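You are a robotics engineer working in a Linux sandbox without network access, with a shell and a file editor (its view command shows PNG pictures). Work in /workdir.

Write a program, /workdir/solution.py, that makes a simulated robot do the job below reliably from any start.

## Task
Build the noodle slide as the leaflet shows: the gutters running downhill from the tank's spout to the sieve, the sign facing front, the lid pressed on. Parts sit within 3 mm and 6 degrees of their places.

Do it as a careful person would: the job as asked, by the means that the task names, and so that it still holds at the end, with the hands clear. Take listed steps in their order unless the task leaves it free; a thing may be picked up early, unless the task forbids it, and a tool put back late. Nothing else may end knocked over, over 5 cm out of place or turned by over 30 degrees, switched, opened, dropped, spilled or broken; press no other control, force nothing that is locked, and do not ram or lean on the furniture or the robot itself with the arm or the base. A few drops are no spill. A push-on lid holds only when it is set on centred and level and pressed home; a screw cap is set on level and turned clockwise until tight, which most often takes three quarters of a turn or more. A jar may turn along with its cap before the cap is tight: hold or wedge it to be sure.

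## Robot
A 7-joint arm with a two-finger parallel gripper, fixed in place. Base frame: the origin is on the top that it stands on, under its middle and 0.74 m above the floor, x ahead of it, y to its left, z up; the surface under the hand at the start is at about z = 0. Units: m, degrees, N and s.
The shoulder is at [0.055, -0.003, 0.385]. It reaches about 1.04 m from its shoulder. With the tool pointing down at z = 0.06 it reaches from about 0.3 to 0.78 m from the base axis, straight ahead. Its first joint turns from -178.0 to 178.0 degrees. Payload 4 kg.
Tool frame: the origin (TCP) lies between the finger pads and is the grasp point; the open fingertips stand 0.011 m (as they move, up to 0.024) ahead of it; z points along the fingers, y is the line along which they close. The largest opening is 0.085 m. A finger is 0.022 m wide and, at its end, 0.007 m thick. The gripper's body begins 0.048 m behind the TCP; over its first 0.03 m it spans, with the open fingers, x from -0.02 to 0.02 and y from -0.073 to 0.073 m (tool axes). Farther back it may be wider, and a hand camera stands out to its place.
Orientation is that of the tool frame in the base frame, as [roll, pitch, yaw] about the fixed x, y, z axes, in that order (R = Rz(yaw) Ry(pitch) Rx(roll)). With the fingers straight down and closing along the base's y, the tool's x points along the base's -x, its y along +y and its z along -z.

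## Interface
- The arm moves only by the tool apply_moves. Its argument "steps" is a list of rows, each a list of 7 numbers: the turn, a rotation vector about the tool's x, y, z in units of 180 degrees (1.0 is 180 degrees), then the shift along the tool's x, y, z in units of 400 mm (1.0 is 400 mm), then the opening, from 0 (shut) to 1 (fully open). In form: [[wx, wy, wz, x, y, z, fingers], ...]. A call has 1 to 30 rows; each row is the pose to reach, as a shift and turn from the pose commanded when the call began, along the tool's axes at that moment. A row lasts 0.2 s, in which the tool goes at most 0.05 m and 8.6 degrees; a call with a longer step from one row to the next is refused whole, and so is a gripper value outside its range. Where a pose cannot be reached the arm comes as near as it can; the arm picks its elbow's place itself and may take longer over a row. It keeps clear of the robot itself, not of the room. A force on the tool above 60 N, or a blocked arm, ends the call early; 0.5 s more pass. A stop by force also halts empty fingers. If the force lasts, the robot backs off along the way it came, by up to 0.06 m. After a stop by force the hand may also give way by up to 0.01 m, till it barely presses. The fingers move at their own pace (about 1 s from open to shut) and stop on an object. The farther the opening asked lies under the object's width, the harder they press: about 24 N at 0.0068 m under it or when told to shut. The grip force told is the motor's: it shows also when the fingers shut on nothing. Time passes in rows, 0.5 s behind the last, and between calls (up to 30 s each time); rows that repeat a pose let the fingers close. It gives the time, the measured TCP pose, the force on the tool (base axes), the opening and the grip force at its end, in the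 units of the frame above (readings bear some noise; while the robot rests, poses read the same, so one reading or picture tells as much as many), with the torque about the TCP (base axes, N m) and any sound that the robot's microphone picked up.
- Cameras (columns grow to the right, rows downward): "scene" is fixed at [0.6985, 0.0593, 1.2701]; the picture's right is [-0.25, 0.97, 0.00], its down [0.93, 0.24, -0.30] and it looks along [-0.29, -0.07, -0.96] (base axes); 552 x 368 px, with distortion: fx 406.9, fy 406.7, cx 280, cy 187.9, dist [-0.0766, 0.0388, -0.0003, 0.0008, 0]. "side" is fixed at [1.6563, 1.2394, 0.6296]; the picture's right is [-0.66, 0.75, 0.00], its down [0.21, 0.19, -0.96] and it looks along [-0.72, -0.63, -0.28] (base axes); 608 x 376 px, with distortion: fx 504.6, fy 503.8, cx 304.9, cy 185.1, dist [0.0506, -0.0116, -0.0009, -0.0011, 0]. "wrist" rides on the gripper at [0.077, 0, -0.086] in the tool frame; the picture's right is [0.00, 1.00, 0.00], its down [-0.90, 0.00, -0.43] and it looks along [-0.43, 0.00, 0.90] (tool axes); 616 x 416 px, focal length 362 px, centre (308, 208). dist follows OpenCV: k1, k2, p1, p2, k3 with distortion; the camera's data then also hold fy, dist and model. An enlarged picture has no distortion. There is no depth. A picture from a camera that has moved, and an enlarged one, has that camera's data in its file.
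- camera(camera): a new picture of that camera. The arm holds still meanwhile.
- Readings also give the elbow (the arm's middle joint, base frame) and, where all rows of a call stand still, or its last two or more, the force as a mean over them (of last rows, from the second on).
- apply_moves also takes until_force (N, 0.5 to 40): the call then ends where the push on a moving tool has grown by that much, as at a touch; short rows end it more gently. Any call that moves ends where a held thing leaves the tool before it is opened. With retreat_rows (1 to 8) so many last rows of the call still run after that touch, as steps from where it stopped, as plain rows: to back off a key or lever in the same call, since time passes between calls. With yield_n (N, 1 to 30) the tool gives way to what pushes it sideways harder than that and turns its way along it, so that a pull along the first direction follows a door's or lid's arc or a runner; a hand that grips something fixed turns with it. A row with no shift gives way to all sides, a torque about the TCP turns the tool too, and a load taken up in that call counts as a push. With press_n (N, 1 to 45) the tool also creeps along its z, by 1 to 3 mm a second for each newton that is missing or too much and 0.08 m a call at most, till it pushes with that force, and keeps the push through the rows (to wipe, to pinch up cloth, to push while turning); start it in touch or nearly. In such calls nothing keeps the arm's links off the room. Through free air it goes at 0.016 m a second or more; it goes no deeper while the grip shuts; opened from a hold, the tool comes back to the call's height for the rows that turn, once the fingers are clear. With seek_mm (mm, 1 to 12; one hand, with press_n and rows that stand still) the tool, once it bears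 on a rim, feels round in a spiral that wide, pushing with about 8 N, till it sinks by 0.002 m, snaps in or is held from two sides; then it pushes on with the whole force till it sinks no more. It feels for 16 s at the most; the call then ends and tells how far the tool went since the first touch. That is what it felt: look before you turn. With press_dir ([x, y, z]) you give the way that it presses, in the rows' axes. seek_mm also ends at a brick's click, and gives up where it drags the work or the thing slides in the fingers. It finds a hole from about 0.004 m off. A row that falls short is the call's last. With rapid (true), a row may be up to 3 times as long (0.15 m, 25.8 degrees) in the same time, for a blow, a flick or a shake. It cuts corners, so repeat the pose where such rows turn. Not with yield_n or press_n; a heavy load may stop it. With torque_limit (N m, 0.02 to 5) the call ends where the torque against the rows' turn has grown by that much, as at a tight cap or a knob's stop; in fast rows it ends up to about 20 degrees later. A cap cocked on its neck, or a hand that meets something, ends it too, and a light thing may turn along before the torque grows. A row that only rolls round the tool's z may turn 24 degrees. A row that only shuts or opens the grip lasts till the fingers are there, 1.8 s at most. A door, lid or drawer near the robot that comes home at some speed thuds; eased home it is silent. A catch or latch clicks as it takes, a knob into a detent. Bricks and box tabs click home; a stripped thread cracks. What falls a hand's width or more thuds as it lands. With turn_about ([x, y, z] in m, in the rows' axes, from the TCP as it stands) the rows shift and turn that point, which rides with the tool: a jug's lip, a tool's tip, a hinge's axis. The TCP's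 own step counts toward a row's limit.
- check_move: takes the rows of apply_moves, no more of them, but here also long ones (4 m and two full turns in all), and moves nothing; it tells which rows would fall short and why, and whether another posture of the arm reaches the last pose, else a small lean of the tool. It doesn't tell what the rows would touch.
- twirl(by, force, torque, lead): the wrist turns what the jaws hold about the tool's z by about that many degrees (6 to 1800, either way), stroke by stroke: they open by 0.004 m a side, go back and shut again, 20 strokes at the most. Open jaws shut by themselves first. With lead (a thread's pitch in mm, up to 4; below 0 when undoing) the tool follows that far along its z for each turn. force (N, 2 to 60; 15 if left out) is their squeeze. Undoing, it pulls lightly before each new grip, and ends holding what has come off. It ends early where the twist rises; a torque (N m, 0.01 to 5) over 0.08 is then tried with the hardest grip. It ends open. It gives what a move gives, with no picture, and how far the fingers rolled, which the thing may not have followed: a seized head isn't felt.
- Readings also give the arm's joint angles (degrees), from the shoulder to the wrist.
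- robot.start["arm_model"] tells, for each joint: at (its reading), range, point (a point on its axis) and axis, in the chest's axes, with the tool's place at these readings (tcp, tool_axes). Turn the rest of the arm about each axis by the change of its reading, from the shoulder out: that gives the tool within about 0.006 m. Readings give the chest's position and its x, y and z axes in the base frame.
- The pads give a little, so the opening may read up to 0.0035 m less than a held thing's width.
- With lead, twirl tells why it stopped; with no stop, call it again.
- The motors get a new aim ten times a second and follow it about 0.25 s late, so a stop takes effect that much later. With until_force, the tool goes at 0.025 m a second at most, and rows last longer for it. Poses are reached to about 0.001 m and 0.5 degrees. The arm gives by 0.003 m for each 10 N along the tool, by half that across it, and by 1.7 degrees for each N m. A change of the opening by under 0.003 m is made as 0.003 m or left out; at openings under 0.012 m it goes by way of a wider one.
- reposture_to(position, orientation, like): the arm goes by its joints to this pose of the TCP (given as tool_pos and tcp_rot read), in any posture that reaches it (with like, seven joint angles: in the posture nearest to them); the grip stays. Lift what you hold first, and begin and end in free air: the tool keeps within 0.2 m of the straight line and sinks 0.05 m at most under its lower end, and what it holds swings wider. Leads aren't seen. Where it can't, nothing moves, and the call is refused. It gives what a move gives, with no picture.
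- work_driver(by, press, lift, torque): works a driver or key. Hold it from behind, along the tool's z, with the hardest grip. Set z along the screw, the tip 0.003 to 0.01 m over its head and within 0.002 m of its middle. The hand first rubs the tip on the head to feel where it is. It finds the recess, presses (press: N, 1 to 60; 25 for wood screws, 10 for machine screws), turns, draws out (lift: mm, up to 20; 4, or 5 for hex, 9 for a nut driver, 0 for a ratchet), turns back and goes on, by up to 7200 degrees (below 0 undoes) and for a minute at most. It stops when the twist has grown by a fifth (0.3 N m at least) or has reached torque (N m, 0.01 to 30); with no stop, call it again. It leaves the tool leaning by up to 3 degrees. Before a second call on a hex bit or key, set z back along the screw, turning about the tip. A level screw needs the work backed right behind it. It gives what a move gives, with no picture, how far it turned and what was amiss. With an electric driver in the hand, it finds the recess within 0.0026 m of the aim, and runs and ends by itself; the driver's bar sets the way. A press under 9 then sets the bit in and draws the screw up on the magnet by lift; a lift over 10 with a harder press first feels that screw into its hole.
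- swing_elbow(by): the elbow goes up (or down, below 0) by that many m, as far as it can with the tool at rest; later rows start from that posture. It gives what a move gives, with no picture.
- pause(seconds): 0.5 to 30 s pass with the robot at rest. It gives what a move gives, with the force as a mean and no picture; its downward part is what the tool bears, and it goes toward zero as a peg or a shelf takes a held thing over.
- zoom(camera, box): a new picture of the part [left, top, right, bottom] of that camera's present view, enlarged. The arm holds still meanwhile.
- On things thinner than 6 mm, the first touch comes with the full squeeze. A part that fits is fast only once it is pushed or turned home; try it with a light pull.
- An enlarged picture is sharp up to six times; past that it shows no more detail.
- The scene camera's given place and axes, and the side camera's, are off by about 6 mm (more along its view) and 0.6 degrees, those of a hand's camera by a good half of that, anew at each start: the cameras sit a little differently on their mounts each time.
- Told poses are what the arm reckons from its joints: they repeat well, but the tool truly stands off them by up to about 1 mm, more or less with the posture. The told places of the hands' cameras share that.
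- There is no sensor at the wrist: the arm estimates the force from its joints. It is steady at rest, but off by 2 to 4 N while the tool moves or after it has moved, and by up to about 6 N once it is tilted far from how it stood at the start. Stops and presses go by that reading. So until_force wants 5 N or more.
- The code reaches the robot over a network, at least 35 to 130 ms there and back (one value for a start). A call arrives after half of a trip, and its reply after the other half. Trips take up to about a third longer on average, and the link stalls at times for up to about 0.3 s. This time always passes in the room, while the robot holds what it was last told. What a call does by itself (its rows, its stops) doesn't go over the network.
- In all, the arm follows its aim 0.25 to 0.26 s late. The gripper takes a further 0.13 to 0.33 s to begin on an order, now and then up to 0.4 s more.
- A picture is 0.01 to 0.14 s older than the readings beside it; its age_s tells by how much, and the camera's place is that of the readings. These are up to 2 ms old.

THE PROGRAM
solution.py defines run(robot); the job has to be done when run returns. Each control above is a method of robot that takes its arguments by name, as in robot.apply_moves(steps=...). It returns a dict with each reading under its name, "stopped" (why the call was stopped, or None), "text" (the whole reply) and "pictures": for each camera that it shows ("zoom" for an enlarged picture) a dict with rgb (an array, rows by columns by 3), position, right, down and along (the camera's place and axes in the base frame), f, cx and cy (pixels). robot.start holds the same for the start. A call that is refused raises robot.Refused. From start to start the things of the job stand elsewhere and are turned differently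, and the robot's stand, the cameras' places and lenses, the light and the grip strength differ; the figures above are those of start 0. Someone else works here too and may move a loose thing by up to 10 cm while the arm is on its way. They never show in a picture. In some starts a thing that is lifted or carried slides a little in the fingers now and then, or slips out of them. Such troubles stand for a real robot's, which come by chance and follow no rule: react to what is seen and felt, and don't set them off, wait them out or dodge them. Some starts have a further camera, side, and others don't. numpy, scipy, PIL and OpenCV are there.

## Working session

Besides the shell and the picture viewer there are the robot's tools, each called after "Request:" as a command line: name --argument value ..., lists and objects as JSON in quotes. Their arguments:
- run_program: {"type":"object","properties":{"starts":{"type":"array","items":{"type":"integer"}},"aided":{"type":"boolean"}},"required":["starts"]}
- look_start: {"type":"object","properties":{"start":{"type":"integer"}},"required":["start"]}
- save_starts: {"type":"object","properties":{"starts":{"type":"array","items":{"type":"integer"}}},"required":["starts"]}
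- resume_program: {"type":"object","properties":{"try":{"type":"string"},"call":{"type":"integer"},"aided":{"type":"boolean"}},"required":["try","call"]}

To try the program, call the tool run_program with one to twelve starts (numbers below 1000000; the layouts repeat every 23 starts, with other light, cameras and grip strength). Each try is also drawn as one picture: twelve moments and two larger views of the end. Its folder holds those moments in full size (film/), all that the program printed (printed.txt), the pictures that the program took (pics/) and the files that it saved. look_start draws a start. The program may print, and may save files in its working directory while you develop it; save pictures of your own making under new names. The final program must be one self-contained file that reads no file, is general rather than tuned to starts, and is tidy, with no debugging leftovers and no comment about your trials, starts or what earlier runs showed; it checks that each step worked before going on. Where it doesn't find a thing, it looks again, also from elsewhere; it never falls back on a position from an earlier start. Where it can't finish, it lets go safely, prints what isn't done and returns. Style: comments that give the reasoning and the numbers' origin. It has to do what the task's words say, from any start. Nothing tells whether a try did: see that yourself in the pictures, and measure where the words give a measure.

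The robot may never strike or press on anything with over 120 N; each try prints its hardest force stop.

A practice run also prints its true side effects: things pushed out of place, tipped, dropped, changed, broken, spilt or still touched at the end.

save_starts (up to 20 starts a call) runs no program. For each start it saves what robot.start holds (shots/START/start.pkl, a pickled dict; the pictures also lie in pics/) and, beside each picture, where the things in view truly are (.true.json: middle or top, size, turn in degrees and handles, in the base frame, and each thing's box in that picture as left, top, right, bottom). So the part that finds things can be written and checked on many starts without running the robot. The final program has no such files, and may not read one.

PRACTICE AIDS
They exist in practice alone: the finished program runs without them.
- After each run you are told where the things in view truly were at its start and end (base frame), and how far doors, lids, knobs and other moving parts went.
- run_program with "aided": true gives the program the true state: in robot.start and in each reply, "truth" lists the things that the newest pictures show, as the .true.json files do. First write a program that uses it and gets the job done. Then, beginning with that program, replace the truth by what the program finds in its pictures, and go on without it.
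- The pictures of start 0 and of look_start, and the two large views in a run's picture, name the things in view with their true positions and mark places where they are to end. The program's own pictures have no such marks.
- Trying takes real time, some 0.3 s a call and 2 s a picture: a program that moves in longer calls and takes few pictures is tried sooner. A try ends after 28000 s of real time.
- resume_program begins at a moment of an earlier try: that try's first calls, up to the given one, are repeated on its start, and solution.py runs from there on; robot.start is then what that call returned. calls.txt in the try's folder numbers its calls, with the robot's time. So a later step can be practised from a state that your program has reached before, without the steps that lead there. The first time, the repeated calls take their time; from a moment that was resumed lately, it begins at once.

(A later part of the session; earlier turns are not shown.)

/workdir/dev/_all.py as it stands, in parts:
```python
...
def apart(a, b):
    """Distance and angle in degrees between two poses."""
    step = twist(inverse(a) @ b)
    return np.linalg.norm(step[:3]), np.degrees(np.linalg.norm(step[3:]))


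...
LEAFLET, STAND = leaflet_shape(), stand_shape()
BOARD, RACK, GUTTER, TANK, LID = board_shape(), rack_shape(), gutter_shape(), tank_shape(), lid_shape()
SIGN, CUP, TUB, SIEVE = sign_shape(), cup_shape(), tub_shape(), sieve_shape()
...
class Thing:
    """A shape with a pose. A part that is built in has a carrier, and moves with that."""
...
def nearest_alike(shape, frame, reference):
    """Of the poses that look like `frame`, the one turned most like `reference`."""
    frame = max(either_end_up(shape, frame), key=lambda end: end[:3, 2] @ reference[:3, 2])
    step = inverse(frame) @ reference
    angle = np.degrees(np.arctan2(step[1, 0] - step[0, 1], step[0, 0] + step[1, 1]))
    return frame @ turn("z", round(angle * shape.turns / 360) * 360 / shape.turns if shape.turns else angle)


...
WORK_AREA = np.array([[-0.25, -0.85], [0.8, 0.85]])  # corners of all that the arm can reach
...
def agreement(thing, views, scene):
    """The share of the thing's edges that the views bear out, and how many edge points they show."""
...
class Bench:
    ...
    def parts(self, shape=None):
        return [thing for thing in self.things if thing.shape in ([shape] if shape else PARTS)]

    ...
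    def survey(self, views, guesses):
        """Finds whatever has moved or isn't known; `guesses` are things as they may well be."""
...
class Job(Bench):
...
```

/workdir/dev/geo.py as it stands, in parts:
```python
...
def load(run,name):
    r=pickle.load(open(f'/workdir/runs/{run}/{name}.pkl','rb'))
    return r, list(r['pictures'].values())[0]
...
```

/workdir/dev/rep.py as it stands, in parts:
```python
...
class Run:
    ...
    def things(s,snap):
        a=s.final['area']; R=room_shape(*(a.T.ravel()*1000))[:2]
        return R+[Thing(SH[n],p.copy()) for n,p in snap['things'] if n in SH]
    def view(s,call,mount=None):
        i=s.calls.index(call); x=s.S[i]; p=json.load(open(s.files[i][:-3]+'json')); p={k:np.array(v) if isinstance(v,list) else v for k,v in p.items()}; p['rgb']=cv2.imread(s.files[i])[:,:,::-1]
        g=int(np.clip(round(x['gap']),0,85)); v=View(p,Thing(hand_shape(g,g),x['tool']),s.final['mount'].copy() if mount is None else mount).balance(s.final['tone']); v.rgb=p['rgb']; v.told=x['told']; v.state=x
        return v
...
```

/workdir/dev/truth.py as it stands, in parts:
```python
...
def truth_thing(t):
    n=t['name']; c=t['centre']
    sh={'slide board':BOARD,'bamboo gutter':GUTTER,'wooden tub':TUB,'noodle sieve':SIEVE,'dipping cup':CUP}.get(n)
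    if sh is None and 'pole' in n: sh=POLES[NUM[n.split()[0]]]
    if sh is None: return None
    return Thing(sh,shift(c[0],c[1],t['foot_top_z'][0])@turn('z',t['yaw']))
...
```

```bash
cd /workdir && cat src/g_search.py src/f_sight.py
```

```text
# ------------------------------------------------------------- finding things

CELL = 0.005
WORK_AREA = np.array([[-0.25, -0.85], [0.8, 0.85]])  # corners of all that the arm can reach


def table_tone(views):
    """The table top's tone: it is the bluest thing that fills much of the pictures."""
    seen = np.concatenate([view.tones[:view.size[1] * 3 // 5:4, ::4].reshape(-1, 3) for view in views])
    warmth = np.percentile(seen[:, 0], 10)
    return np.median(seen[np.abs(seen[:, 0] - warmth) < 0.1], 0)


def from_above(view, image, area, height):
    """A coarse map of the picture, laid out on the level plane at `height`; x runs down the rows."""
    scale = image.shape[1] / view.size[0]
    lens = np.array([[view.focal, 0, view.centre[0]], [0, view.focal, view.centre[1]], [0, 0, 1]])
    lens = np.array([[scale, 0, -0.5], [0, scale, -0.5], [0, 0, 1]]) @ lens
    plane = np.array([[0, CELL, area[0, 0]], [CELL, 0, area[0, 1]], [0, 0, height], [0, 0, 1]])
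    size = np.ceil((area[1] - area[0]) / CELL).astype(int)
    warp = lens @ inverse(view.camera)[:3] @ plane
    result = cv2.warpPerspective(image.astype(np.float32), warp, size[::-1].tolist(),
                                 flags=cv2.INTER_LINEAR | cv2.WARP_INVERSE_MAP)
    ahead = np.arange(size[0])[:, None] * warp[2, 1] + np.arange(size[1]) * warp[2, 0] + warp[2, 2] > 0
    return result * ahead


def find_table(views):
    """The table's corners: the bounds of the largest patch of its colour."""
    votes = sum(from_above(view, view.evidence(view.grid(2), TABLE) > -0.7, WORK_AREA, 0) for view in views)
    patch = cv2.morphologyEx((votes > 0.5).astype(np.uint8), cv2.MORPH_OPEN, np.ones((7, 7)))
    _, _, boxes, _ = cv2.connectedComponentsWithStats(cv2.morphologyEx(patch, cv2.MORPH_CLOSE, np.ones((9, 9))))
    y, x, width, length, _ = max(boxes[1:], key=lambda box: box[4])
    return WORK_AREA[0] + np.array([[x, y], [x + length, y + width]]) * CELL


def lying_ways(shape):
    """The ways, other than upright, in which a part can lie on a level top."""
    if shape is SIGN:  # on a face, propped up by its collar, or on an edge
        return [turn("x", 92.5), turn("y", 90)]
    if shape is GUTTER:  # on a rim and its foot, or on both rims
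        return [turn("x", 83), turn("x", -83), turn("x", 180) @ turn("y", -5)]
    if shape is TANK:  # with its spout up or to a side, or on its mouth
        return [turn("y", -90) @ turn("z", angle) for angle in (0, 60, -60, 115, -115)] + [turn("x", 180)]
    if shape is LID:  # on its knob and rim, or on its knob alone
        return [turn("x", 143), turn("x", 180)]
    if shape is CUP:
        return [turn("x", 90), turn("x", 180)]
    return [turn("x", 90 if shape.turns == 4 else 180)]


def resting(shape, ways, heights=(0,)):
    """The poses in which the shape, turned in these ways, reaches down to these heights (mm)."""
    return [shift(z=height * MM - apply(way, shape.vertices)[:, 2].min()) @ way
            for way in ways for height in heights]


def surface_dots(shape, rest):
    """About 150 points that show from above, each with its colour and its weight."""
    thing, dots = Thing(shape, rest), []
    rays = np.c_[np.mgrid[-40:41, -40:41].reshape(2, -1).T / 40 * shape.radius / 3, np.ones(81 ** 2)]
    for bearing in range(45, 360, 90):
        camera = pose(thing.middle) @ turn("z", bearing) @ turn("x", 158) @ shift(z=-3)
        depth, colour, owner = cast([thing], camera, rays)
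        dots.append(np.c_[apply(camera, rays[owner == 0] * depth[owner == 0, None]), colour[owner == 0]])
    dots = np.random.default_rng(0).permutation(np.concatenate(dots))[:150]
    dots = np.c_[dots, np.ones(len(dots))]
    if shape is LEAFLET:  # the wall has its colour too, so it is known by where the paper ends
        rim = [(0.012, y, 0) for y in np.linspace(-0.2, 0.2, 40)]
        rim += [(-0.55 * z, y, z) for z in np.linspace(0, 0.15, 15) for y in (-0.222, 0.222)]
        dots = np.r_[dots, [(*point, PAPER, -1) for point in rim]]
    return dots


def unexplained(shape, view, scene):
    """For every fourth pixel: the depth of what is known there (0 for the hand), that point's height,
    and how much better each of the shape's colours fits than the colour expected."""
    pixels = view.grid(4)
    depth, expected, owner = view.render(scene, pixels)
    slope = np.dstack([(pixels - view.centre) / view.focal, np.ones(depth.shape)]) @ view.camera[2, :3]
    depth = np.where(owner == len(scene), 0, np.minimum(depth, 9))
    own = {colour: view.evidence(pixels, colour) for colour in set(shape.colours)}
    # Seen from another side, a dot may show another of the shape's colours.
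    any_own, known = np.max(list(own.values()), 0) - 1.5, view.evidence(pixels, expected)
    # In the shade, the leaflet's paper passes for white.
    known = np.where(expected == PAPER, np.maximum(known, view.evidence(pixels, WHITE)), known)
    gains = np.zeros((UNKNOWN, *depth.shape), np.float32)
    for colour in own:
        gains[colour] = np.maximum(own[colour], any_own) - known
    return depth, view.camera[2, 3] + slope * depth, gains


def distinct(shape, found, count):
    """The best of these (score, pose) pairs that differ, then as many from other places,
    in case those all belong to one false find."""
    result = []
    for score, frame in sorted(found, key=lambda entry: -entry[0]):
        rivals = ((np.linalg.norm(apply(other - frame, shape.centre)), apart(frame, other)[1])
                  for _, other in result)
        if score > 0.3 and len(result) < 2 * count and all(
                distance > 0.07 or len(result) < count and (distance > 0.02 or angle > 40)
                for distance, angle in rivals):
            result.append((score, frame))
    return result


def candidates(shape, ways, views, scene, area, count):
    """The poses in which the shape, lying in one of these ways, best explains what the scene doesn't."""
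    margin = int(2.1 * shape.radius / CELL) + 1
    padded = area + np.array([[-margin], [margin]]) * CELL
    size = np.ceil((padded[1] - padded[0]) / CELL).astype(int) - 2 * margin
    pictures = [(view, *unexplained(shape, view, scene)[1:]) for view in views]

    @functools.cache
    def layer(level, colour):
        total, seen = 0, 0
        for view, front, gains in pictures:
            open_ = front < level * CELL + 0.015
            total += from_above(view, gains[colour] * open_, padded, level * CELL)
            seen += from_above(view, open_, padded, level * CELL)
        return total / (seen + 0.5)

    @functools.cache
    def taken(level):
        cells = np.indices(size).reshape(2, -1).T * CELL + area[0]
        points, solids = np.c_[cells, np.full(len(cells), level * CELL)], Obstacles(scene)
        return np.concatenate([(solids.distances(some, 0)[0] < 0).any(0)
                               for some in np.array_split(points, size[0])]).reshape(size)

    found = []
    for way in ways:
        dots = surface_dots(shape, way)
        dots[:, :2] -= apply(way, shape.centre)[:2]
        upright = abs(way[2, 2]) > 0.999
        span = 360 if not upright else 360 / shape.turns if shape.turns else 1
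        steps = int(np.ceil(span / 360 * np.linalg.norm(dots[:, :2], axis=1).max() * 2 * np.pi / 0.012))
        for yaw in np.arange(steps) * span / steps:
            score = np.where(taken(round(apply(way, shape.centre)[2] / CELL)), -np.inf, 0).astype(np.float32)
            cells = np.round(np.c_[apply(turn("z", yaw), dots[:, :3]) / CELL + [margin, margin, 0], dots[:, 3:]])
            for x, y, level, colour, weight in cells.astype(int).tolist():
                score += weight * layer(level, colour)[x:x + size[0], y:y + size[1]]
            for _ in range(3):
                x, y = np.unravel_index(score.argmax(), size)
                place = area[0] + np.array([x, y]) * CELL
                frame = shift(*place) @ turn("z", yaw) @ shift(*-apply(way, shape.centre)[:2]) @ way
                found.append((score[x, y] / len(dots), frame))
                score[max(x - 5, 0):x + 6, max(y - 5, 0):y + 6] = -np.inf
    return distinct(shape, found, count)


@functools.cache
def aspects(shape):
    """The shape from 150 sides: the directions, 40 points that show from each with their colours,
    and the share that it fills of the square round it."""
    turns = Rotation.random(150, random_state=0).as_matrix()
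    rays = np.c_[np.mgrid[-20:21, -20:21].reshape(2, -1).T / 20 * shape.radius, np.ones(41 ** 2)]
    points, colours, shares = [], [], []
    for axes in turns:
        camera = pose(shape.centre, axes) @ shift(z=-1)
        depth, colour, owner = cast([Thing(shape)], camera, rays)
        some = np.nonzero(owner == 0)[0]
        shares.append(len(some) / len(rays))
        some = some[np.linspace(0, len(some) - 1, 40).astype(int)]
        points.append(apply(camera, rays[some] * depth[some, None]) - shape.centre)
        colours.append(colour[some])
    return turns[:, :, 2], np.array(points), np.array(colours), np.array(shares) / np.mean(shares)


def colour_scores(shape, frames, pictures):
    """How much of what is unexplained in these pictures the shape would explain in each pose."""
    directions, dots, colours, sizes = aspects(shape)
    middles, axes, total = frames[:, :3] @ [*shape.centre, 1], frames[:, :3, :3], np.zeros(len(frames))
    for view, depth, _, gains in pictures:
        near, eye = view.shows(view.project(middles), -200), view.camera[:3, 3]
        side = (((middles - eye)[near, None] @ axes[near])[:, 0] @ directions.T).argmax(1)
        points = middles[near, None] + dots[side] @ axes[near].transpose(0, 2, 1)
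        pixels = view.project(points)
        column, row = np.moveaxis(np.clip(pixels, 0, view.size - 1).astype(int) // 4, -1, 0)
        open_ = view.shows(pixels) & ((points - eye) @ view.camera[:3, 2] < depth[row, column])
        total[near] += sizes[side] * (gains[colours[side], row, column] * open_).mean(1)
    return total / min(len(pictures), 3)  # a sweep shows each place some three times


def tumbled(shape, views, scene, area, count):
    """Like `candidates`, for a part in any pose: random poses before unexplained pixels climb uphill."""
    def inside(points):
        return ((points > [*area[0], 0]) & (points < [*area[1], 0.36])).all(1)

    def scores(frames):
        return np.where(inside(frames[:, :3, 3]), colour_scores(shape, frames @ centred, pictures), -np.inf)

    pictures, spots = [(view, *unexplained(shape, view, scene)) for view in views], []
    random, centred = np.random.default_rng(0), shift(*-shape.centre)
    for view, depth, _, gains in pictures:
        row, column = np.nonzero((cv2.blur(gains.max(0), (3, 3)) > 1) & (depth > 0))
        rays = np.c_[(np.c_[column, row] * 4 + 2 - view.centre) / view.focal, np.ones(len(row))]
        spots += [apply(view.camera, rays * (depth[row, column, None] - nearer))
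                  for nearer in np.arange(0.01, 0.2, 0.02)]
    spots = np.concatenate(spots)
    if not inside(spots).any():
        return []
    middles = random.choice(spots[inside(spots)], 30000) + random.normal(0, shape.radius / 5, (30000, 3))
    frames = pose(middles, Rotation.random(len(middles), random_state=0).as_matrix())
    frames = frames[np.argsort(-scores(frames))[:300]]
    for step in np.geomspace(0.35, 0.06, 14):
        changes = nudge(random.normal(0, step, (11, 6)) * [0.04, 0.04, 0.04, 1, 1, 1])
        tries = frames[:, None] @ np.r_[[np.eye(4)], changes]
        frames = tries[range(len(frames)), scores(tries.reshape(-1, 4, 4)).reshape(len(frames), -1).argmax(1)]
    return distinct(shape, zip(scores(frames), frames @ centred), count)


def agreement(thing, views, scene):
    """The share of the thing's edges that the views bear out, and how many edge points they show."""
    matches = [match for view in views if (match := match_edges(view, thing, scene, 2 * MM))]
    if not matches:
        return 0.0, 0
    offsets, weights, widths = np.concatenate([match[2:] for match in matches], 1)
    return (weights * np.exp(-(offsets / (0.45 * widths)) ** 2)).mean(), len(offsets)


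# ---------------------------------------------------------------------- sight

class View:
    """A picture of the hand camera, with the hand as it stood in it.

    `mount` is the camera's error on its mount; all views share the one array.
    """

    def __init__(self, picture, hand, mount):
        axes = np.stack([picture[name] for name in ("right", "down", "along")], 1)
        self.told = pose(picture["position"], Rotation.from_matrix(axes).as_matrix())
        self.mount, self.hand = mount, hand
        self.focal, self.centre = picture["f"], np.array([picture["cx"], picture["cy"]])
        self.size = np.array(picture["rgb"].shape[1::-1])
        smooth = cv2.GaussianBlur(picture["rgb"].astype(np.float32), (0, 0), 0.7)
        self.image, self.tones, self.bins = np.sqrt(smooth) * 16, tones(smooth), None
        self.glaring = smooth.max(2) > 250

    @property
    def camera(self):
        return self.told @ self.mount

    def balance(self, table_tone):
        index = ((self.tones - table_tone - TONE_LOW) / TONE_STEP).astype(int)
        self.bins = np.ravel_multi_index(np.moveaxis(index, -1, 0), TONE_BINS, mode="clip")
        self.bins[self.glaring] = -1
        return self

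    def evidence(self, pixels, colours):
        column, row = np.moveaxis(np.clip(pixels, 0, self.size - 1).astype(int), -1, 0)
        return evidence_table()[self.bins[row, column], colours]

    def project(self, points):
        local = apply(inverse(self.camera), points)
        return local[..., :2] / np.maximum(local[..., 2:], 0.005) * self.focal + self.centre

    def shows(self, pixels, margin=3):
        return ((pixels > margin) & (pixels < self.size - margin)).all(-1)

    def grid(self, step):
        return np.stack(np.meshgrid(*(np.arange(step / 2, size, step) for size in self.size)), -1)

    def render(self, things, pixels):
        """Depth, colour and index of the thing that each pixel should show."""
        rays = np.c_[(pixels.reshape(-1, 2) - self.centre) / self.focal, np.ones(pixels.size // 2)]
        found = cast([*things, self.hand], self.camera, rays)
        return [values.reshape(pixels.shape[:-1]) for values in found]


def cast(things, camera, rays):
    depth, colour, owner = np.full(len(rays), np.inf), np.full(len(rays), UNKNOWN), np.full(len(rays), -1)
    for index, thing in enumerate(things):
        shape, frame = thing.shape, inverse(camera) @ thing.pose
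        vertices = apply(frame, shape.vertices)
        near = np.arange(len(rays))
        if vertices[:, 2].min() > 0.005:
            flat = vertices[:, :2] / vertices[:, 2:]
            near = near[((rays[:, :2] > flat.min(0)) & (rays[:, :2] < flat.max(0))).all(1)]
        if not len(near):
            continue
        quads, normals = vertices[shape.faces], shape.normals @ frame[:3, :3].T
        offsets = (normals * quads[:, 0]).sum(1)
        front = np.nonzero(offsets < 0)[0]
        # A ray passes through a face if it lies on the inner side of all four of its edges.
        fences = np.cross(quads[front], np.roll(quads[front], -1, 1)).astype(np.float32)
        inside = np.ones((len(near), len(front)), bool)
        for fence in fences.transpose(1, 2, 0):
            inside &= rays[near].astype(np.float32) @ fence <= 0
        ray, face = np.nonzero(inside)
        ray, face = near[ray], front[face]
        distance = offsets[face] / np.minimum((rays[ray] * normals[face]).sum(1), -1e-9)
        np.minimum.at(depth, ray, distance)
        first = distance == depth[ray]
        colour[ray[first]], owner[ray[first]] = shape.colours[face[first]], index
    return depth, colour, owner


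def outline(view, thing, scene, spacing):
    """Points on the thing's visible edges, their pixels, and the directions across the edges there."""
    shape, eye = thing.shape, view.camera[:3, 3]
    vertices = apply(thing.pose, shape.vertices)
    facing = (shape.normals @ thing.pose[:3, :3].T * (vertices[shape.faces[:, 0]] - eye)).sum(1) < 0
    left, right = facing[shape.edges[:, 2]], facing[shape.edges[:, 3]]
    starts, ends = vertices[shape.edges[(left != right) | (left & shape.marked), :2].T]
    sights = (starts + ends) / 2 - eye
    lengths = np.linalg.norm(np.cross(ends - starts, sights), axis=1) / (sights ** 2).sum(1) * view.focal
    passed = np.r_[0, np.cumsum(lengths)]
    marks = np.arange(spacing / 2, passed[-1], spacing)
    edge = np.searchsorted(passed, marks) - 1
    along = (ends - starts)[edge]
    points = starts[edge] + along * ((marks - passed[edge]) / lengths[edge])[:, None]
    pixels, depth = view.project(points), apply(inverse(view.camera), points)[:, 2]
    keep = view.shows(pixels) & (depth > 0.02)
    keep[keep] = view.render(scene, pixels[keep])[0] > depth[keep] - 0.7 * MM
    tangent = unit(view.project(points + unit(along) * 0.1 * MM) - pixels)
    return points[keep], pixels[keep], (tangent[:, ::-1] * [1, -1])[keep]


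def match_edges(view, thing, scene, reach):
    """Looks for the thing's edges up to `reach` (m) from where they should be.

    Returns the edge points, how their pixels move across the edge for a move of the point,
    how far off the edge was found (pixels), the weight of that find and the search width.
    """
    pixel_size = max(np.linalg.norm(thing.middle - view.camera[:3, 3]), 0.1) / view.focal
    spacing = np.clip(thing.shape.radius / pixel_size / 25, 2.5, 7)
    points, pixels, across = outline(view, thing, scene, spacing)
    width = int(np.clip(reach / pixel_size, 2, 30)) + 1
    steps, sides = np.arange(-width, width + 1), np.array([-5, -3, -1.5, 1.5, 3, 5])
    _, colours, owners = view.render(scene, pixels[:, None] + across[:, None] * sides[:, None])
    keep = (owners != len(scene)).all(1)  # the hand's model is too rough to trust its outline
    points, pixels, across, colours = points[keep], pixels[keep], across[keep], colours[keep]
    if not len(points):
        return None

    def across_edge(offsets):
        return pixels[:, None] + across[:, None] * offsets[:, None]

    line_ = (across_edge(np.arange(-width - 1, width + 2)) - 0.5).astype(np.float32)
    tangent = (across[:, None, ::-1] * [1, -1]).astype(np.float32)
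    profile = sum(cv2.remap(view.image, line_ + tangent * off, None, cv2.INTER_LINEAR,
                            borderMode=cv2.BORDER_REPLICATE) for off in (-1.5, 0, 1.5)) / 3
    slope = np.linalg.norm(profile[:, 2:] - profile[:, :-2], axis=2) / 2
    likeness = np.mean([view.evidence(across_edge(steps + side), colours[:, [k]])
                        for k, side in enumerate(sides)], 0)
    peak = (slope[:, 1:-1] >= slope[:, :-2]) & (slope[:, 1:-1] >= slope[:, 2:])
    merit = likeness + np.log(np.minimum(slope, 20) + 1) - (steps / width) ** 2
    row, best = np.arange(len(points)), np.where(peak, merit[:, 1:-1], -np.inf).argmax(1) + 1
    before, at, after = slope[row, best - 1], slope[row, best], slope[row, best + 1]
    offsets = steps[best] + np.clip(0.5 * (before - after) / np.minimum(before - 2 * at + after, -1e-6), -1, 1)
    weights = peak.any(1) * np.clip((at - 1.5) / 5, 0, 1) * np.clip((likeness[row, best] + 4) / 2, 0, 1)
    if reach > 2 * MM:  # in a wide search, a crease within one colour is easily mistaken
        weights[(colours[:, 1:5] == colours[:, [1]]).all(1)] *= 0.3
    local = apply(inverse(view.camera), points)
    motion = np.c_[across, -(across * local[:, :2]).sum(1) / local[:, 2]] * view.focal / local[:, 2:]
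    return points, motion @ view.camera[:3, :3].T, offsets, weights, np.full(len(points), width)


# How far a pose may be off: shifts along x, y, z in mm, then turns about them in degrees.
RESTING, ANYHOW, KNOWN_MOUNT = (20, 20, 0.2, 0.1, 0.1, 20), (20,) * 6, (1e-3,) * 6


def fit(things, views, scene, spread=RESTING, reaches=(8, 5, 3, 1.8, 1.2), axes=np.eye(3), mount=KNOWN_MOUNT):
    """Moves the things as one body, and the camera's mount, till the edges lie on those in the views."""
    spreads = np.r_[spread, mount] * np.tile(np.repeat([MM, np.radians(1)], 3), 2)
    total = np.zeros(12)
    for reach in reaches:
        rows, found, pivot = [], [], pose(things[0].middle, axes)
        for thing, view in itertools.product(things, views):
            match = match_edges(view, thing, scene, reach * MM)
            if match:
                points, motion, *result = match
                of_body, of_camera = motion @ axes, -motion @ view.camera[:3, :3]
                rows.append(np.c_[of_body, np.cross(apply(inverse(pivot), points), of_body),
                                  of_camera, np.cross(apply(inverse(view.camera), points), of_camera)])
                found.append(result)
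        if not rows:
            return
        rows, step = np.concatenate(rows) * spreads, np.zeros(12)
        offsets, weights, widths = np.concatenate(found, 1)
        for scale in (1.0, 0.5, 0.3, 0.2, 0.2):  # ever less trust in edges that disagree with the rest
            trust = weights / (1 + ((offsets - rows @ step) / (scale * widths)) ** 2)
            step = np.linalg.solve(rows.T * trust @ rows + np.eye(12), rows.T @ (trust * offsets) - total)
        total += step
        for thing, frame in [(thing, thing.pose) for thing in things]:
            thing.pose = pivot @ nudge((step * spreads)[:6]) @ inverse(pivot) @ frame
        views[0].mount[:] = views[0].mount @ nudge((step * spreads)[6:])
```

```bash
cd /workdir && cat dev/rep.py dev/raw.py dev/t_boot.py; ls dev/cache | head -30; ls shots; ls runs
```

```text
from vis import *
SH={s.name:s for s in [BOARD,RACK,GUTTER,TANK,LID,SIGN,CUP,TUB,SIEVE,LEAFLET,STAND,*POLES.values()]}
class Run:
    def __init__(s,name):
        s.dir=sorted(glob.glob(f'/workdir/runs/{name}*'))[0]; s.S=pickle.load(open(s.dir+'/state.pkl','rb')); s.files=[f for f in sorted(glob.glob(s.dir+'/pics/*_wrist.png'),key=lambda f:int(f.split('/')[-1].split('_')[0])) if '/000_' not in f]
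        s.files=s.files[-len(s.S):]; s.calls=[x['call'] for x in s.S]; s.final=s.S[-1]['after']
    def things(s,snap):
        a=s.final['area']; R=room_shape(*(a.T.ravel()*1000))[:2]
        return R+[Thing(SH[n],p.copy()) for n,p in snap['things'] if n in SH]
    def view(s,call,mount=None):
        i=s.calls.index(call); x=s.S[i]; p=json.load(open(s.files[i][:-3]+'json')); p={k:np.array(v) if isinstance(v,list) else v for k,v in p.items()}; p['rgb']=cv2.imread(s.files[i])[:,:,::-1]
        g=int(np.clip(round(x['gap']),0,85)); v=View(p,Thing(hand_shape(g,g),x['tool']),s.final['mount'].copy() if mount is None else mount).balance(s.final['tone']); v.rgb=p['rgb']; v.told=x['told']; v.state=x
        return v
    def show(s,call,which='after',scale=1):
        v=s.view(call); W=s.things(v.state[which]); 
        if v.state['load'] and which=='before':
            t=min((t for t in W if t.shape.name==v.state['load'][0]),key=lambda t:0); 
        im=draw(v,W[3:],W,scale); cv2.putText(im,str(call),(5,18),0,.6,(0,255,255),1); return im
def world_at(r,call):
    """best known poses of all things in that picture"""
    v=r.view(call); i=r.calls.index(call); survey=len(v.state['before']['things'])<5 or i<9
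    W=r.things(r.S[9]['before'] if survey else v.state['before']); shown=[]
    for name,pre,post,q in ([] if survey else v.state['fits']):
        t=shown[0] if shown else min((t for t in W if t.shape.name==name),key=lambda t:np.linalg.norm(t.pose[:3,3]-pre[:3,3]))
        if not shown and v.state['load'] and v.state.get('after'):
            A=r.things(v.state['after']); c=[k for k,t in enumerate(W) if t.shape.name==name]; t=W[max(c,key=lambda k:np.abs(A[k].pose-W[k].pose).max()-10*np.linalg.norm(A[k].pose[:3,3]-post[:3,3]))]
        t.pose=post; shown=[t]
    return v,W,shown
def fitted(r,call,scale=1):
    v=r.view(call); W=r.things(v.state['before']); shown=[]
    for name,pre,post,q in v.state['fits']:
        t=min((t for t in W if t.shape.name==name),key=lambda t:np.linalg.norm(t.pose[:3,3]-pre[:3,3])); t.pose=post; shown.append(t)
    im=draw(v,W[3:],W,scale); cv2.putText(im,f'{call} '+' '.join(f'{f[3]:.2f}' for f in v.state['fits']),(5,18),0,.6,(0,255,255),1); return im
if __name__=='__main__':
    r=Run(sys.argv[2]); calls=[int(a) for a in sys.argv[3:]]
    if not calls: print(r.calls); sys.exit()
    montage([fitted(r,min(r.calls,key=lambda c:abs(c-k))) for k in calls],f'/workdir/view/{sys.argv[1]}.png',2 if len(calls) in (2,4) else 3,1.25 if len(calls) in (1,2,4) else .85)
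from rep import *
r=Run(sys.argv[2]); calls=[min(r.calls,key=lambda c:abs(c-int(a))) for a in sys.argv[3:]]
ims=[]
for c in calls:
    im=np.ascontiguousarray(r.view(c).rgb[:,:,::-1]); cv2.putText(im,str(c),(5,18),0,.6,(0,255,255),1); ims.append(im)
montage(ims,f'/workdir/view/{sys.argv[1]}.png',2 if len(calls) in (2,4) else 3,1.1 if len(calls) in (1,2,4) else .8)
from vis import *
import _all
_all.evidence_table=lambda: np.zeros((np.prod(TONE_BINS),UNKNOWN+1),np.float32)
out=[]
for run,names,n in SETS:
    W=[t for t in world(n) if t.shape not in (TANK,LID,SIGN)]; V=load_views(run,names,n); tt=table_tone0(V)
    for v in V: v.balance(tt)
    P=[t for t in W if t.shape.name not in ('table','wall','stand','leaflet')]; P0=[t.pose.copy() for t in P]
    t0=time.time(); fit(P,V,W,spread=(.05,.05,.2,.1,.1,.1),reaches=(8,5,3),mount=(3,3,4,.4,.4,.4)); fit(P,V,W,spread=(1,1,.2,.1,.1,1),reaches=(3,1.8,1.2),mount=(3,3,4,.4,.4,.4))
    m=twist(V[0].mount); e=np.array([t.pose[:2,3]-p[:2,3] for t,p in zip(P,P0)])*1e3
    print(n,tt,'mount',np.round(m[:3]*1e3,1),np.round(np.degrees(m[3:]),2),'err',np.abs(e).max(0).round(1),e.mean(0).round(1),round(time.time()-t0,1),flush=True)
    out.append((run,names,n,V[0].mount,tt,[(t.shape.name,t.pose) for t in P]))
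    if n==7: montage([draw(v,P+[v.hand],W) for v in V],'/workdir/view/boot_a.png',3,0.85)
pickle.dump(out,open('boot.pkl','wb'))
col_014_start1.pkl
col_015_start0.pkl
col_015_start2.pkl
col_015_start3.pkl
col_015_start4.pkl
0
1
10
11
2
3
4
5
6
7
8
9
002_start1
003_start1
004_start1
005_start1
006_start1
007_start0
007_start1
007_start2
007_start3
008_start3
009_start3
010_start10
010_start4
010_start5
010_start6
010_start7
010_start8
011_start1
012_start1
013_start1
014_start1
015_start0
015_start2
015_start3
015_start4
016_start0
016_start1
017_start1
017_start2
017_start3
018_start0
018_start3
018_start4
018_start5
019_start0
020_start3
020_start4
020_start5
020_start6
021_start10
021_start7
021_start8
021_start9
022_start23
022_start24
022_start25
022_start30
022_start31
022_start32
022_start33
022_start34
023_start46
023_start47
023_start48
023_start49
023_start50
023_start51
```

```bash
cd /workdir && cat dev/vis.py dev/truth.py | cut -c1-260; python dev/raw.py a 023_start46 7 10 13 16
```

```text
from t_plan import *
from montage import montage
import _all
def tool_of(r): return pose(r['tool_pos'],Rotation.from_euler('xyz',r['tcp_rot'],degrees=True).as_matrix())
def load_views(run,names,n,mount=None):
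    st=pickle.load(open(f'/workdir/shots/{n}/start.pkl','rb')); mount=np.eye(4) if mount is None else mount
    m=inverse(View(st['pictures']['wrist'],None,mount).told)@tool_of(st); out=[]
    for k in names:
        if not glob.glob(f'/workdir/runs/{run}/{k}.pkl'): continue
        p=list(pickle.load(open(f'/workdir/runs/{run}/{k}.pkl','rb'))['pictures'].values())[0]
        v=View(p,None,mount); v.hand=Thing(hand_shape(85,85),v.told@m); v.rgb=p['rgb']; out.append(v)
    return out
SETS=[(f'010_start{n}',[f's{k}' for k in range(6)],n) for n in (4,5,6,7,8,10)]+[(f'007_start{n}','right mid left left2 c1 c2 c3 c4'.split(),n) for n in range(4)]
def draw(v,things,scene=None,scale=1,gamma=0.8):
    im=(255*(v.rgb[:,:,::-1]/255.)**gamma).astype(np.uint8); im=cv2.resize(im,None,fx=scale,fy=scale,interpolation=cv2.INTER_CUBIC)
    for t in things:
        for u in outline(v,t,scene or things,3)[1]*scale: im[int(u[1]),int(u[0])]=(255,0,255)
    return im
def table_tone0(views):
    T=[]
    for v in views:
        g=v.grid(8); rays=np.concatenate([(g-v.centre)/v.focal,np.ones(g.shape[:2]+(1,))],-1)@v.camera[:3,:3].T
        X=v.camera[:3,3]-rays*(v.camera[2,3]/rays[...,2:]); r=np.linalg.norm(X[...,:2]-SHOULDER[:2],axis=-1)
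        T.append(v.tones[4::8,4::8][(r>.25)&(r<.55)&(X[...,0]>.1)&(g[...,1]<260)])
    T=np.concatenate(T); return np.median(T[T[:,0]<np.percentile(T[:,0],40)],0)
NUM={'one':1,'two':2,'three':3,'four':4,'five':5,'six':6}
def truth_thing(t):
    n=t['name']; c=t['centre']
    sh={'slide board':BOARD,'bamboo gutter':GUTTER,'wooden tub':TUB,'noodle sieve':SIEVE,'dipping cup':CUP}.get(n)
    if sh is None and 'pole' in n: sh=POLES[NUM[n.split()[0]]]
    if sh is None: return None
    return Thing(sh,shift(c[0],c[1],t['foot_top_z'][0])@turn('z',t['yaw']))
def room_shape(x0=-130,x1=590,y0=-720,y1=630):
    s=Shape('table').block((x1-x0)/2,(y1-y0)/2,-30,0,TABLE,at_mm((x0+x1)/2,(y0+y1)/2)).finish()
    w=Shape('wall').block(100,2000,-700,2000,UNKNOWN,at_mm(x0-115,0)).finish()
    return [Thing(s),Thing(w),Thing(STAND)]
def hole(n): return at_mm(*POLE_HOLES[n],BOARD_TOP-TENON)
def on_pole(n,yaw): return hole(n)@shift(z=POLES[n].height-TENON*MM)@turn('z',yaw)
STEPS=[(CUP,at_mm(*CUP_RINGS[0],BOARD_TOP)),(CUP,at_mm(*CUP_RINGS[1],BOARD_TOP)),(TUB,at_mm(*TUB_RING,BOARD_TOP)),(SIEVE,at_mm(*TUB_RING,BOARD_TOP+14))]
STEPS+=[(POLES[n],hole(n)) for n in range(1,7)]
STEPS+=[(GUTTER,on_pole(n,y)) for n,y in ((1,180),(2,180),(3,-90),(4,0),(5,0))]
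STEPS+=[(TANK,on_pole(6,0)),(SIGN,at_mm(*SIGN_HOLE,BOARD_TOP-TENON)),(LID,on_pole(6,0)@at_mm(z=73))]
```

View /workdir/view/a.png

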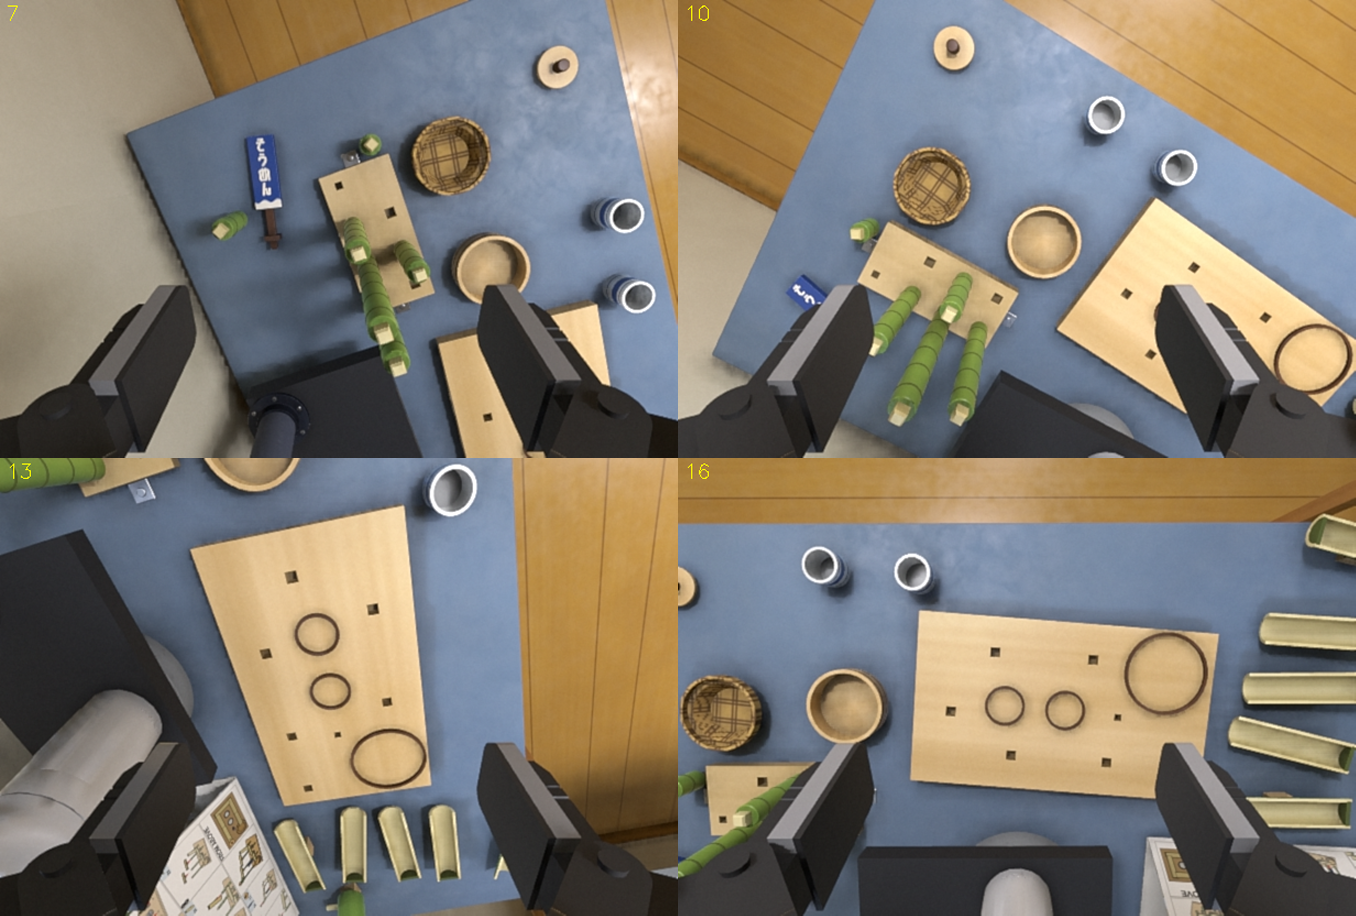

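```bash
cd /workdir && cat > dev/t_first.py <<'E'
from rep import *
import _all
def truth(n):
    T={}
    for f in glob.glob(f'/workdir/shots/{n%23}/pics/*.true.json'):
        d=json.load(open(f)); d=d if isinstance(d,list) else next(v for v in d.values() if isinstance(v,list))
        for t in d:
            th=truth_thing(t)
            if th: T[(t['name'],round(t['centre'][0],2),round(t['centre'][1],2))]=th
    return list(T.values())
def first(run,nviews=range(6)):
    r=Run(run); n=int(r.dir.split('start')[-1]); b=Job.__new__(Job); b.mount=np.eye(4)
    b.things,b.tone,b.area,b.sweeps=[Thing(STAND)],np.zeros(3),WORK_AREA,0; b.table=b.leaflet=b.rack=None; b.board,b.board_home=Thing(BOARD),None
    V=[r.view(c,b.mount) for c in r.calls[:9]]
    b.close_views=lambda th,spins=None: V[6:9] if th is b.board else []
    b.confirm=lambda *a:None
    t0=time.time(); b.survey([V[k] for k in nviews],[]); bad=[]
    for t in truth(n):
        c=[x for x in b.things if x.shape is t.shape]
        if not c: bad.append('no '+t.shape.name); continue
        x=min(c,key=lambda x:np.linalg.norm(x.middle-t.middle)); d=np.linalg.norm(x.middle-t.middle)*1e3; a=apart(nearest_alike(t.shape,x.pose,t.pose),t.pose)[1]
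        if d>4 or (a>6 and t.shape.turns in (1,2)): bad.append(f'{t.shape.name} {d:.0f}mm {a:.0f}')
    W=r.things(r.S[9]['before'])
    for t in W:
        if t.shape in (TANK,LID,SIGN,RACK,LEAFLET):
            c=[x for x in b.things if x.shape is t.shape]
            if not c: bad.append('no '+t.shape.name); continue
            d=np.linalg.norm(c[0].middle-t.middle)*1e3; a=apart(nearest_alike(t.shape,c[0].pose,t.pose),t.pose)[1]
            if d>6 or a>10: bad.append(f'({t.shape.name} {d:.0f}mm {a:.0f})')
    low=[f'{t.shape.name}:{q:.2f}/{k}' for t in b.parts() for q,k in [agreement(t,V,b.things)] if q<.5 or k<70]
    print(r.dir[-11:],n%23,f'{time.time()-t0:.0f}s','BAD' if bad else 'ok',bad or '','low',*low,flush=True)
    return b,V
if __name__=='__main__':
    for run in sys.argv[1:]: first(run)
E
export OMP_NUM_THREADS=1 OPENBLAS_NUM_THREADS=1; ls shots/0/pics; (python dev/t_first.py 023_start46 023_start47 023_start48 023_start49 023_start50 023_start51 021_start7 021_start8 021_start9 021_start10 > /tmp/f1.txt 2>&1 &) ; python dev/t_first.py 022_start23 022_start24 022_start25 022_start30 022_start31 022_start32 022_start33 022_start34 020_start4 020_start6 2>&1 | tail -20; sleep 5; cat /tmp/f1.txt
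```

```text
000_scene.json
000_scene.png
000_scene.true.json
000_side.json
000_side.png
000_side.true.json
000_wrist.json
000_wrist.png
000_wrist.true.json
022_start23 0 23s ok  low
022_start24 1 23s ok  low
022_start25 2 23s ok  low
022_start30 7 24s BAD ['(sign 7mm 1)'] low
022_start31 8 24s ok  low
022_start32 9 24s ok  low
022_start33 10 24s BAD ['5-ring pole 7mm 8'] low
022_start34 11 24s ok  low
/020_start4 4 23s ok  low
/020_start6 6 24s ok  low
023_start46 0 24s BAD ['1-ring pole 243mm 6', '2-ring pole 227mm 7'] low 2-ring pole:0.46/311
023_start47 1 23s ok  low
023_start48 2 23s ok  low
023_start49 3 23s ok  low
023_start50 4 24s BAD ['5-ring pole 7mm 7'] low
023_start51 5 23s BAD ['gutter 3mm 176'] low
/021_start7 7 25s BAD ['(sign 7mm 0)'] low
/021_start8 8 23s ok  low
/021_start9 9 24s ok  low
021_start10 10 25s ok  low
```

```bash
cd /workdir && export OMP_NUM_THREADS=1 OPENBLAS_NUM_THREADS=1; grep -E "find (rack|.-ring)|refine rack" runs/023_start50/log.txt | head -8; grep -n "RACK_" src/b_shapes.py; sed -n '/^def rack_shape/,/^$/p' src/b_shapes.py; sed -n 1,110p src/c_space.py
```

```text
   find rack [168.9 360.4 0.0 | -0.0 -0.0 -89.9]
   find 6-ring pole [139.2 331.1 7.1 | -0.0 -0.1 91.8]
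   find 5-ring pole [137.6 270.1 0.1 | -0.0 0.0 5.5]
   find 4-ring pole [139.2 391.1 7.0 | 0.0 -0.0 1.1]
   find 3-ring pole [198.9 330.9 7.0 | -0.0 0.0 2.3]
   find 2-ring pole [349.1 544.7 0.0 | -0.0 0.0 46.7]
   find 1-ring pole [33.2 548.5 -0.0 | -0.0 0.0 68.5]
   refine rack q=0.91 [0.1 0.0 -0.0 | -0.1 -0.1 -180.0] 
114:RACK_TOP = 22
115:RACK_HOLES = [(x, y) for x in (-90, -30, 30) for y in (-30, 30)]
116:RACK_SIGN_HOLE = (95, 30)
134:    shape = Shape("rack").block(115, 55, 0, RACK_TOP, WOOD)
135:    for hole in RACK_HOLES:
136:        shape.patch(7.7, 7.7, HOLE, at_mm(*hole, RACK_TOP))
137:    shape.patch(5.7, 5.7, HOLE, at_mm(*RACK_SIGN_HOLE, RACK_TOP))
def rack_shape():
    shape = Shape("rack").block(115, 55, 0, RACK_TOP, WOOD)
    for hole in RACK_HOLES:
        shape.patch(7.7, 7.7, HOLE, at_mm(*hole, RACK_TOP))
    shape.patch(5.7, 5.7, HOLE, at_mm(*RACK_SIGN_HOLE, RACK_TOP))
    return shape.solid_box(137, 11, 0, 6).finish()  # with the tabs that screw it down



# ---------------------------------------------------------- reach and clearance

SHOULDER = np.array([0.06, 0.0, 0.385])  # this and the links' lengths are from arm_model
UPPER_ARM, FOREARM, WRIST_TO_TCP = 0.4208, 0.3143, 0.3095
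# Shoulder to wrist: the elbow's limits allow 0.243 to 0.735.
SHORTEST, LONGEST = 0.25, 0.724
MOST_BEND, MOST_ROLL = 114, 168  # the wrist's last two joints stop at 117 and 175 degrees
# From the wrist on; at the elbow this includes how far it may stand beside its usual place.
ARM_RADII = np.interp(range(13), (0, 6, 12), (0.055, 0.085, 0.06))
FAR = 0.03  # gaps wider than this are all equally good
STRIDE = np.array([2.5, 0.02, 0.02, 4, 4, 8])  # in each of polar's numbers, some 20 mm of movement


class Thing:
    """A shape with a pose. A part that is built in has a carrier, and moves with that."""

    def __init__(self, shape, frame=np.eye(4), fallen=False):
        self.shape, self.frame, self.carrier = shape, frame, None
        self.fallen = fallen  # if so, it may lean on something
        self.close_up = False  # whether close pictures from two sides have shown it here

    @property
    def pose(self):
        return self.carrier.pose @ self.frame if self.carrier else self.frame

    @pose.setter
    def pose(self, frame):
        self.frame = inverse(self.carrier.pose) @ frame if self.carrier else frame

    @property
    def middle(self):
        return apply(self.pose, self.shape.centre)

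    def moves_with(self, other):
        return self is other or bool(self.carrier) and self.carrier.moves_with(other)


class Obstacles:
    """The solids of some things, ready for many distance checks. Movable ones may be in a plan's way, at a price."""

    def __init__(self, things, movable=()):
        self.prices = np.array([10 if thing in movable else np.inf for thing in things])
        solids = [(thing.pose @ frame, half, round_, owner) for owner, thing in enumerate(things)
                  for frame, half, round_ in thing.shape.solids]
        frames, self.halves, self.round, self.owners = map(np.array, zip(*solids))
        self.axes, self.centres = frames[:, :3, :3], frames[:, :3, 3]
        self.own_stand = np.array([thing.shape is STAND for thing in things])
        bounds = self.halves.copy()
        bounds[self.round, :2] = bounds[self.round, :2].sum(1, keepdims=True)
        self.bounds = np.einsum("sij,sj->si", np.abs(self.axes), bounds)

    def distances(self, centres, margin):
        """From each solid within `margin` of the points to each point, and whose those solids are."""
        low, high = centres.min(0) - margin, centres.max(0) + margin
        near = ((self.centres + self.bounds > low) & (self.centres - self.bounds < high)).all(1)
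        local = (centres - self.centres[near, None]) @ self.axes[near]
        halves, round_ = self.halves[near, None], self.round[near]
        beyond = np.abs(local) - halves
        off_wall = np.hypot(local[round_, :, 0], local[round_, :, 1]) - halves[round_, :, 0]
        beyond[round_, :, 0] = -1
        beyond[round_, :, 1] = np.abs(off_wall) - halves[round_, :, 1]
        return np.linalg.norm(np.maximum(beyond, 0), axis=2) + np.minimum(beyond.max(2), 0), self.owners[near]

    def ball_gaps(self, centres, radii):
        """For each thing, its least distance to any of the balls, up to FAR."""
        distances, owners = self.distances(centres, radii.max() + FAR)
        result = np.full(len(self.own_stand), FAR)
        np.minimum.at(result, owners, (distances - radii).min(1, initial=FAR))
        return result

    def overlap(self, thing):
        """The share of a thing that lies inside these."""
        return (self.distances(apply(thing.pose, thing.shape.balls[:, :3]), 0)[0] < 0).any(0).mean()

    def part_gaps(self, shape, frame):
        return self.ball_gaps(apply(frame, shape.balls[:, :3]), shape.balls[:, 3])

    def gaps(self, tool, hand, load=None):
        """The same for the hand, the arm and `load`, a thing posed in the tool frame."""
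        elbow, wrist = elbow_and_wrist(tool)
        links = np.r_[np.linspace(wrist, elbow, 7), np.linspace(elbow, SHOULDER, 9)[1:-2]]
        # The robot swings its elbow clear of its own stand by itself.
        result = np.where(self.own_stand, FAR, self.ball_gaps(links, ARM_RADII))
        result = np.minimum(result, self.part_gaps(hand, tool))
        return np.minimum(result, self.part_gaps(load.shape, tool @ load.pose)) if load else result


def elbow_and_wrist(tools):
    """Where these joints are with the elbow straight up, the arm's usual posture."""
    wrist = tools[..., :3, 3] - WRIST_TO_TCP * tools[..., :3, 2]
    span = np.linalg.norm(wrist - SHOULDER, axis=-1, keepdims=True)
    along = (wrist - SHOULDER) / span
    foot = (UPPER_ARM ** 2 - FOREARM ** 2 + span ** 2) / (2 * span)
    upward = unit(UP - along * along[..., 2:])
    return SHOULDER + foot * along + np.sqrt(np.maximum(UPPER_ARM ** 2 - foot ** 2, 0)) * upward, wrist


def polar(tools):
    """Tool poses as the arm sees them: the wrist's bearing and distance, the TCP's height,
    then the tool's tilt (two numbers) and spin relative to the plane of the arm."""
    wrist = tools[..., :3, 3] - WRIST_TO_TCP * tools[..., :3, 2] - SHOULDER
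    bearing = np.arctan2(wrist[..., 1], wrist[..., 0])
    axes = Rotation.from_rotvec(-bearing[..., None] * UP).as_matrix() @ tools[..., :3, :3]
    hinge = np.cross(-UP, axes[..., 2])
    tilt = unit(hinge) * np.arccos(np.clip(-axes[..., 2, 2:], -1, 1))
    upright = Rotation.from_rotvec(-tilt).as_matrix() @ axes
    spin = np.degrees(np.arctan2(upright[..., 1, 0], upright[..., 0, 0]))
    return np.stack([np.degrees(bearing), np.hypot(wrist[..., 0], wrist[..., 1]), tools[..., 2, 3],
```

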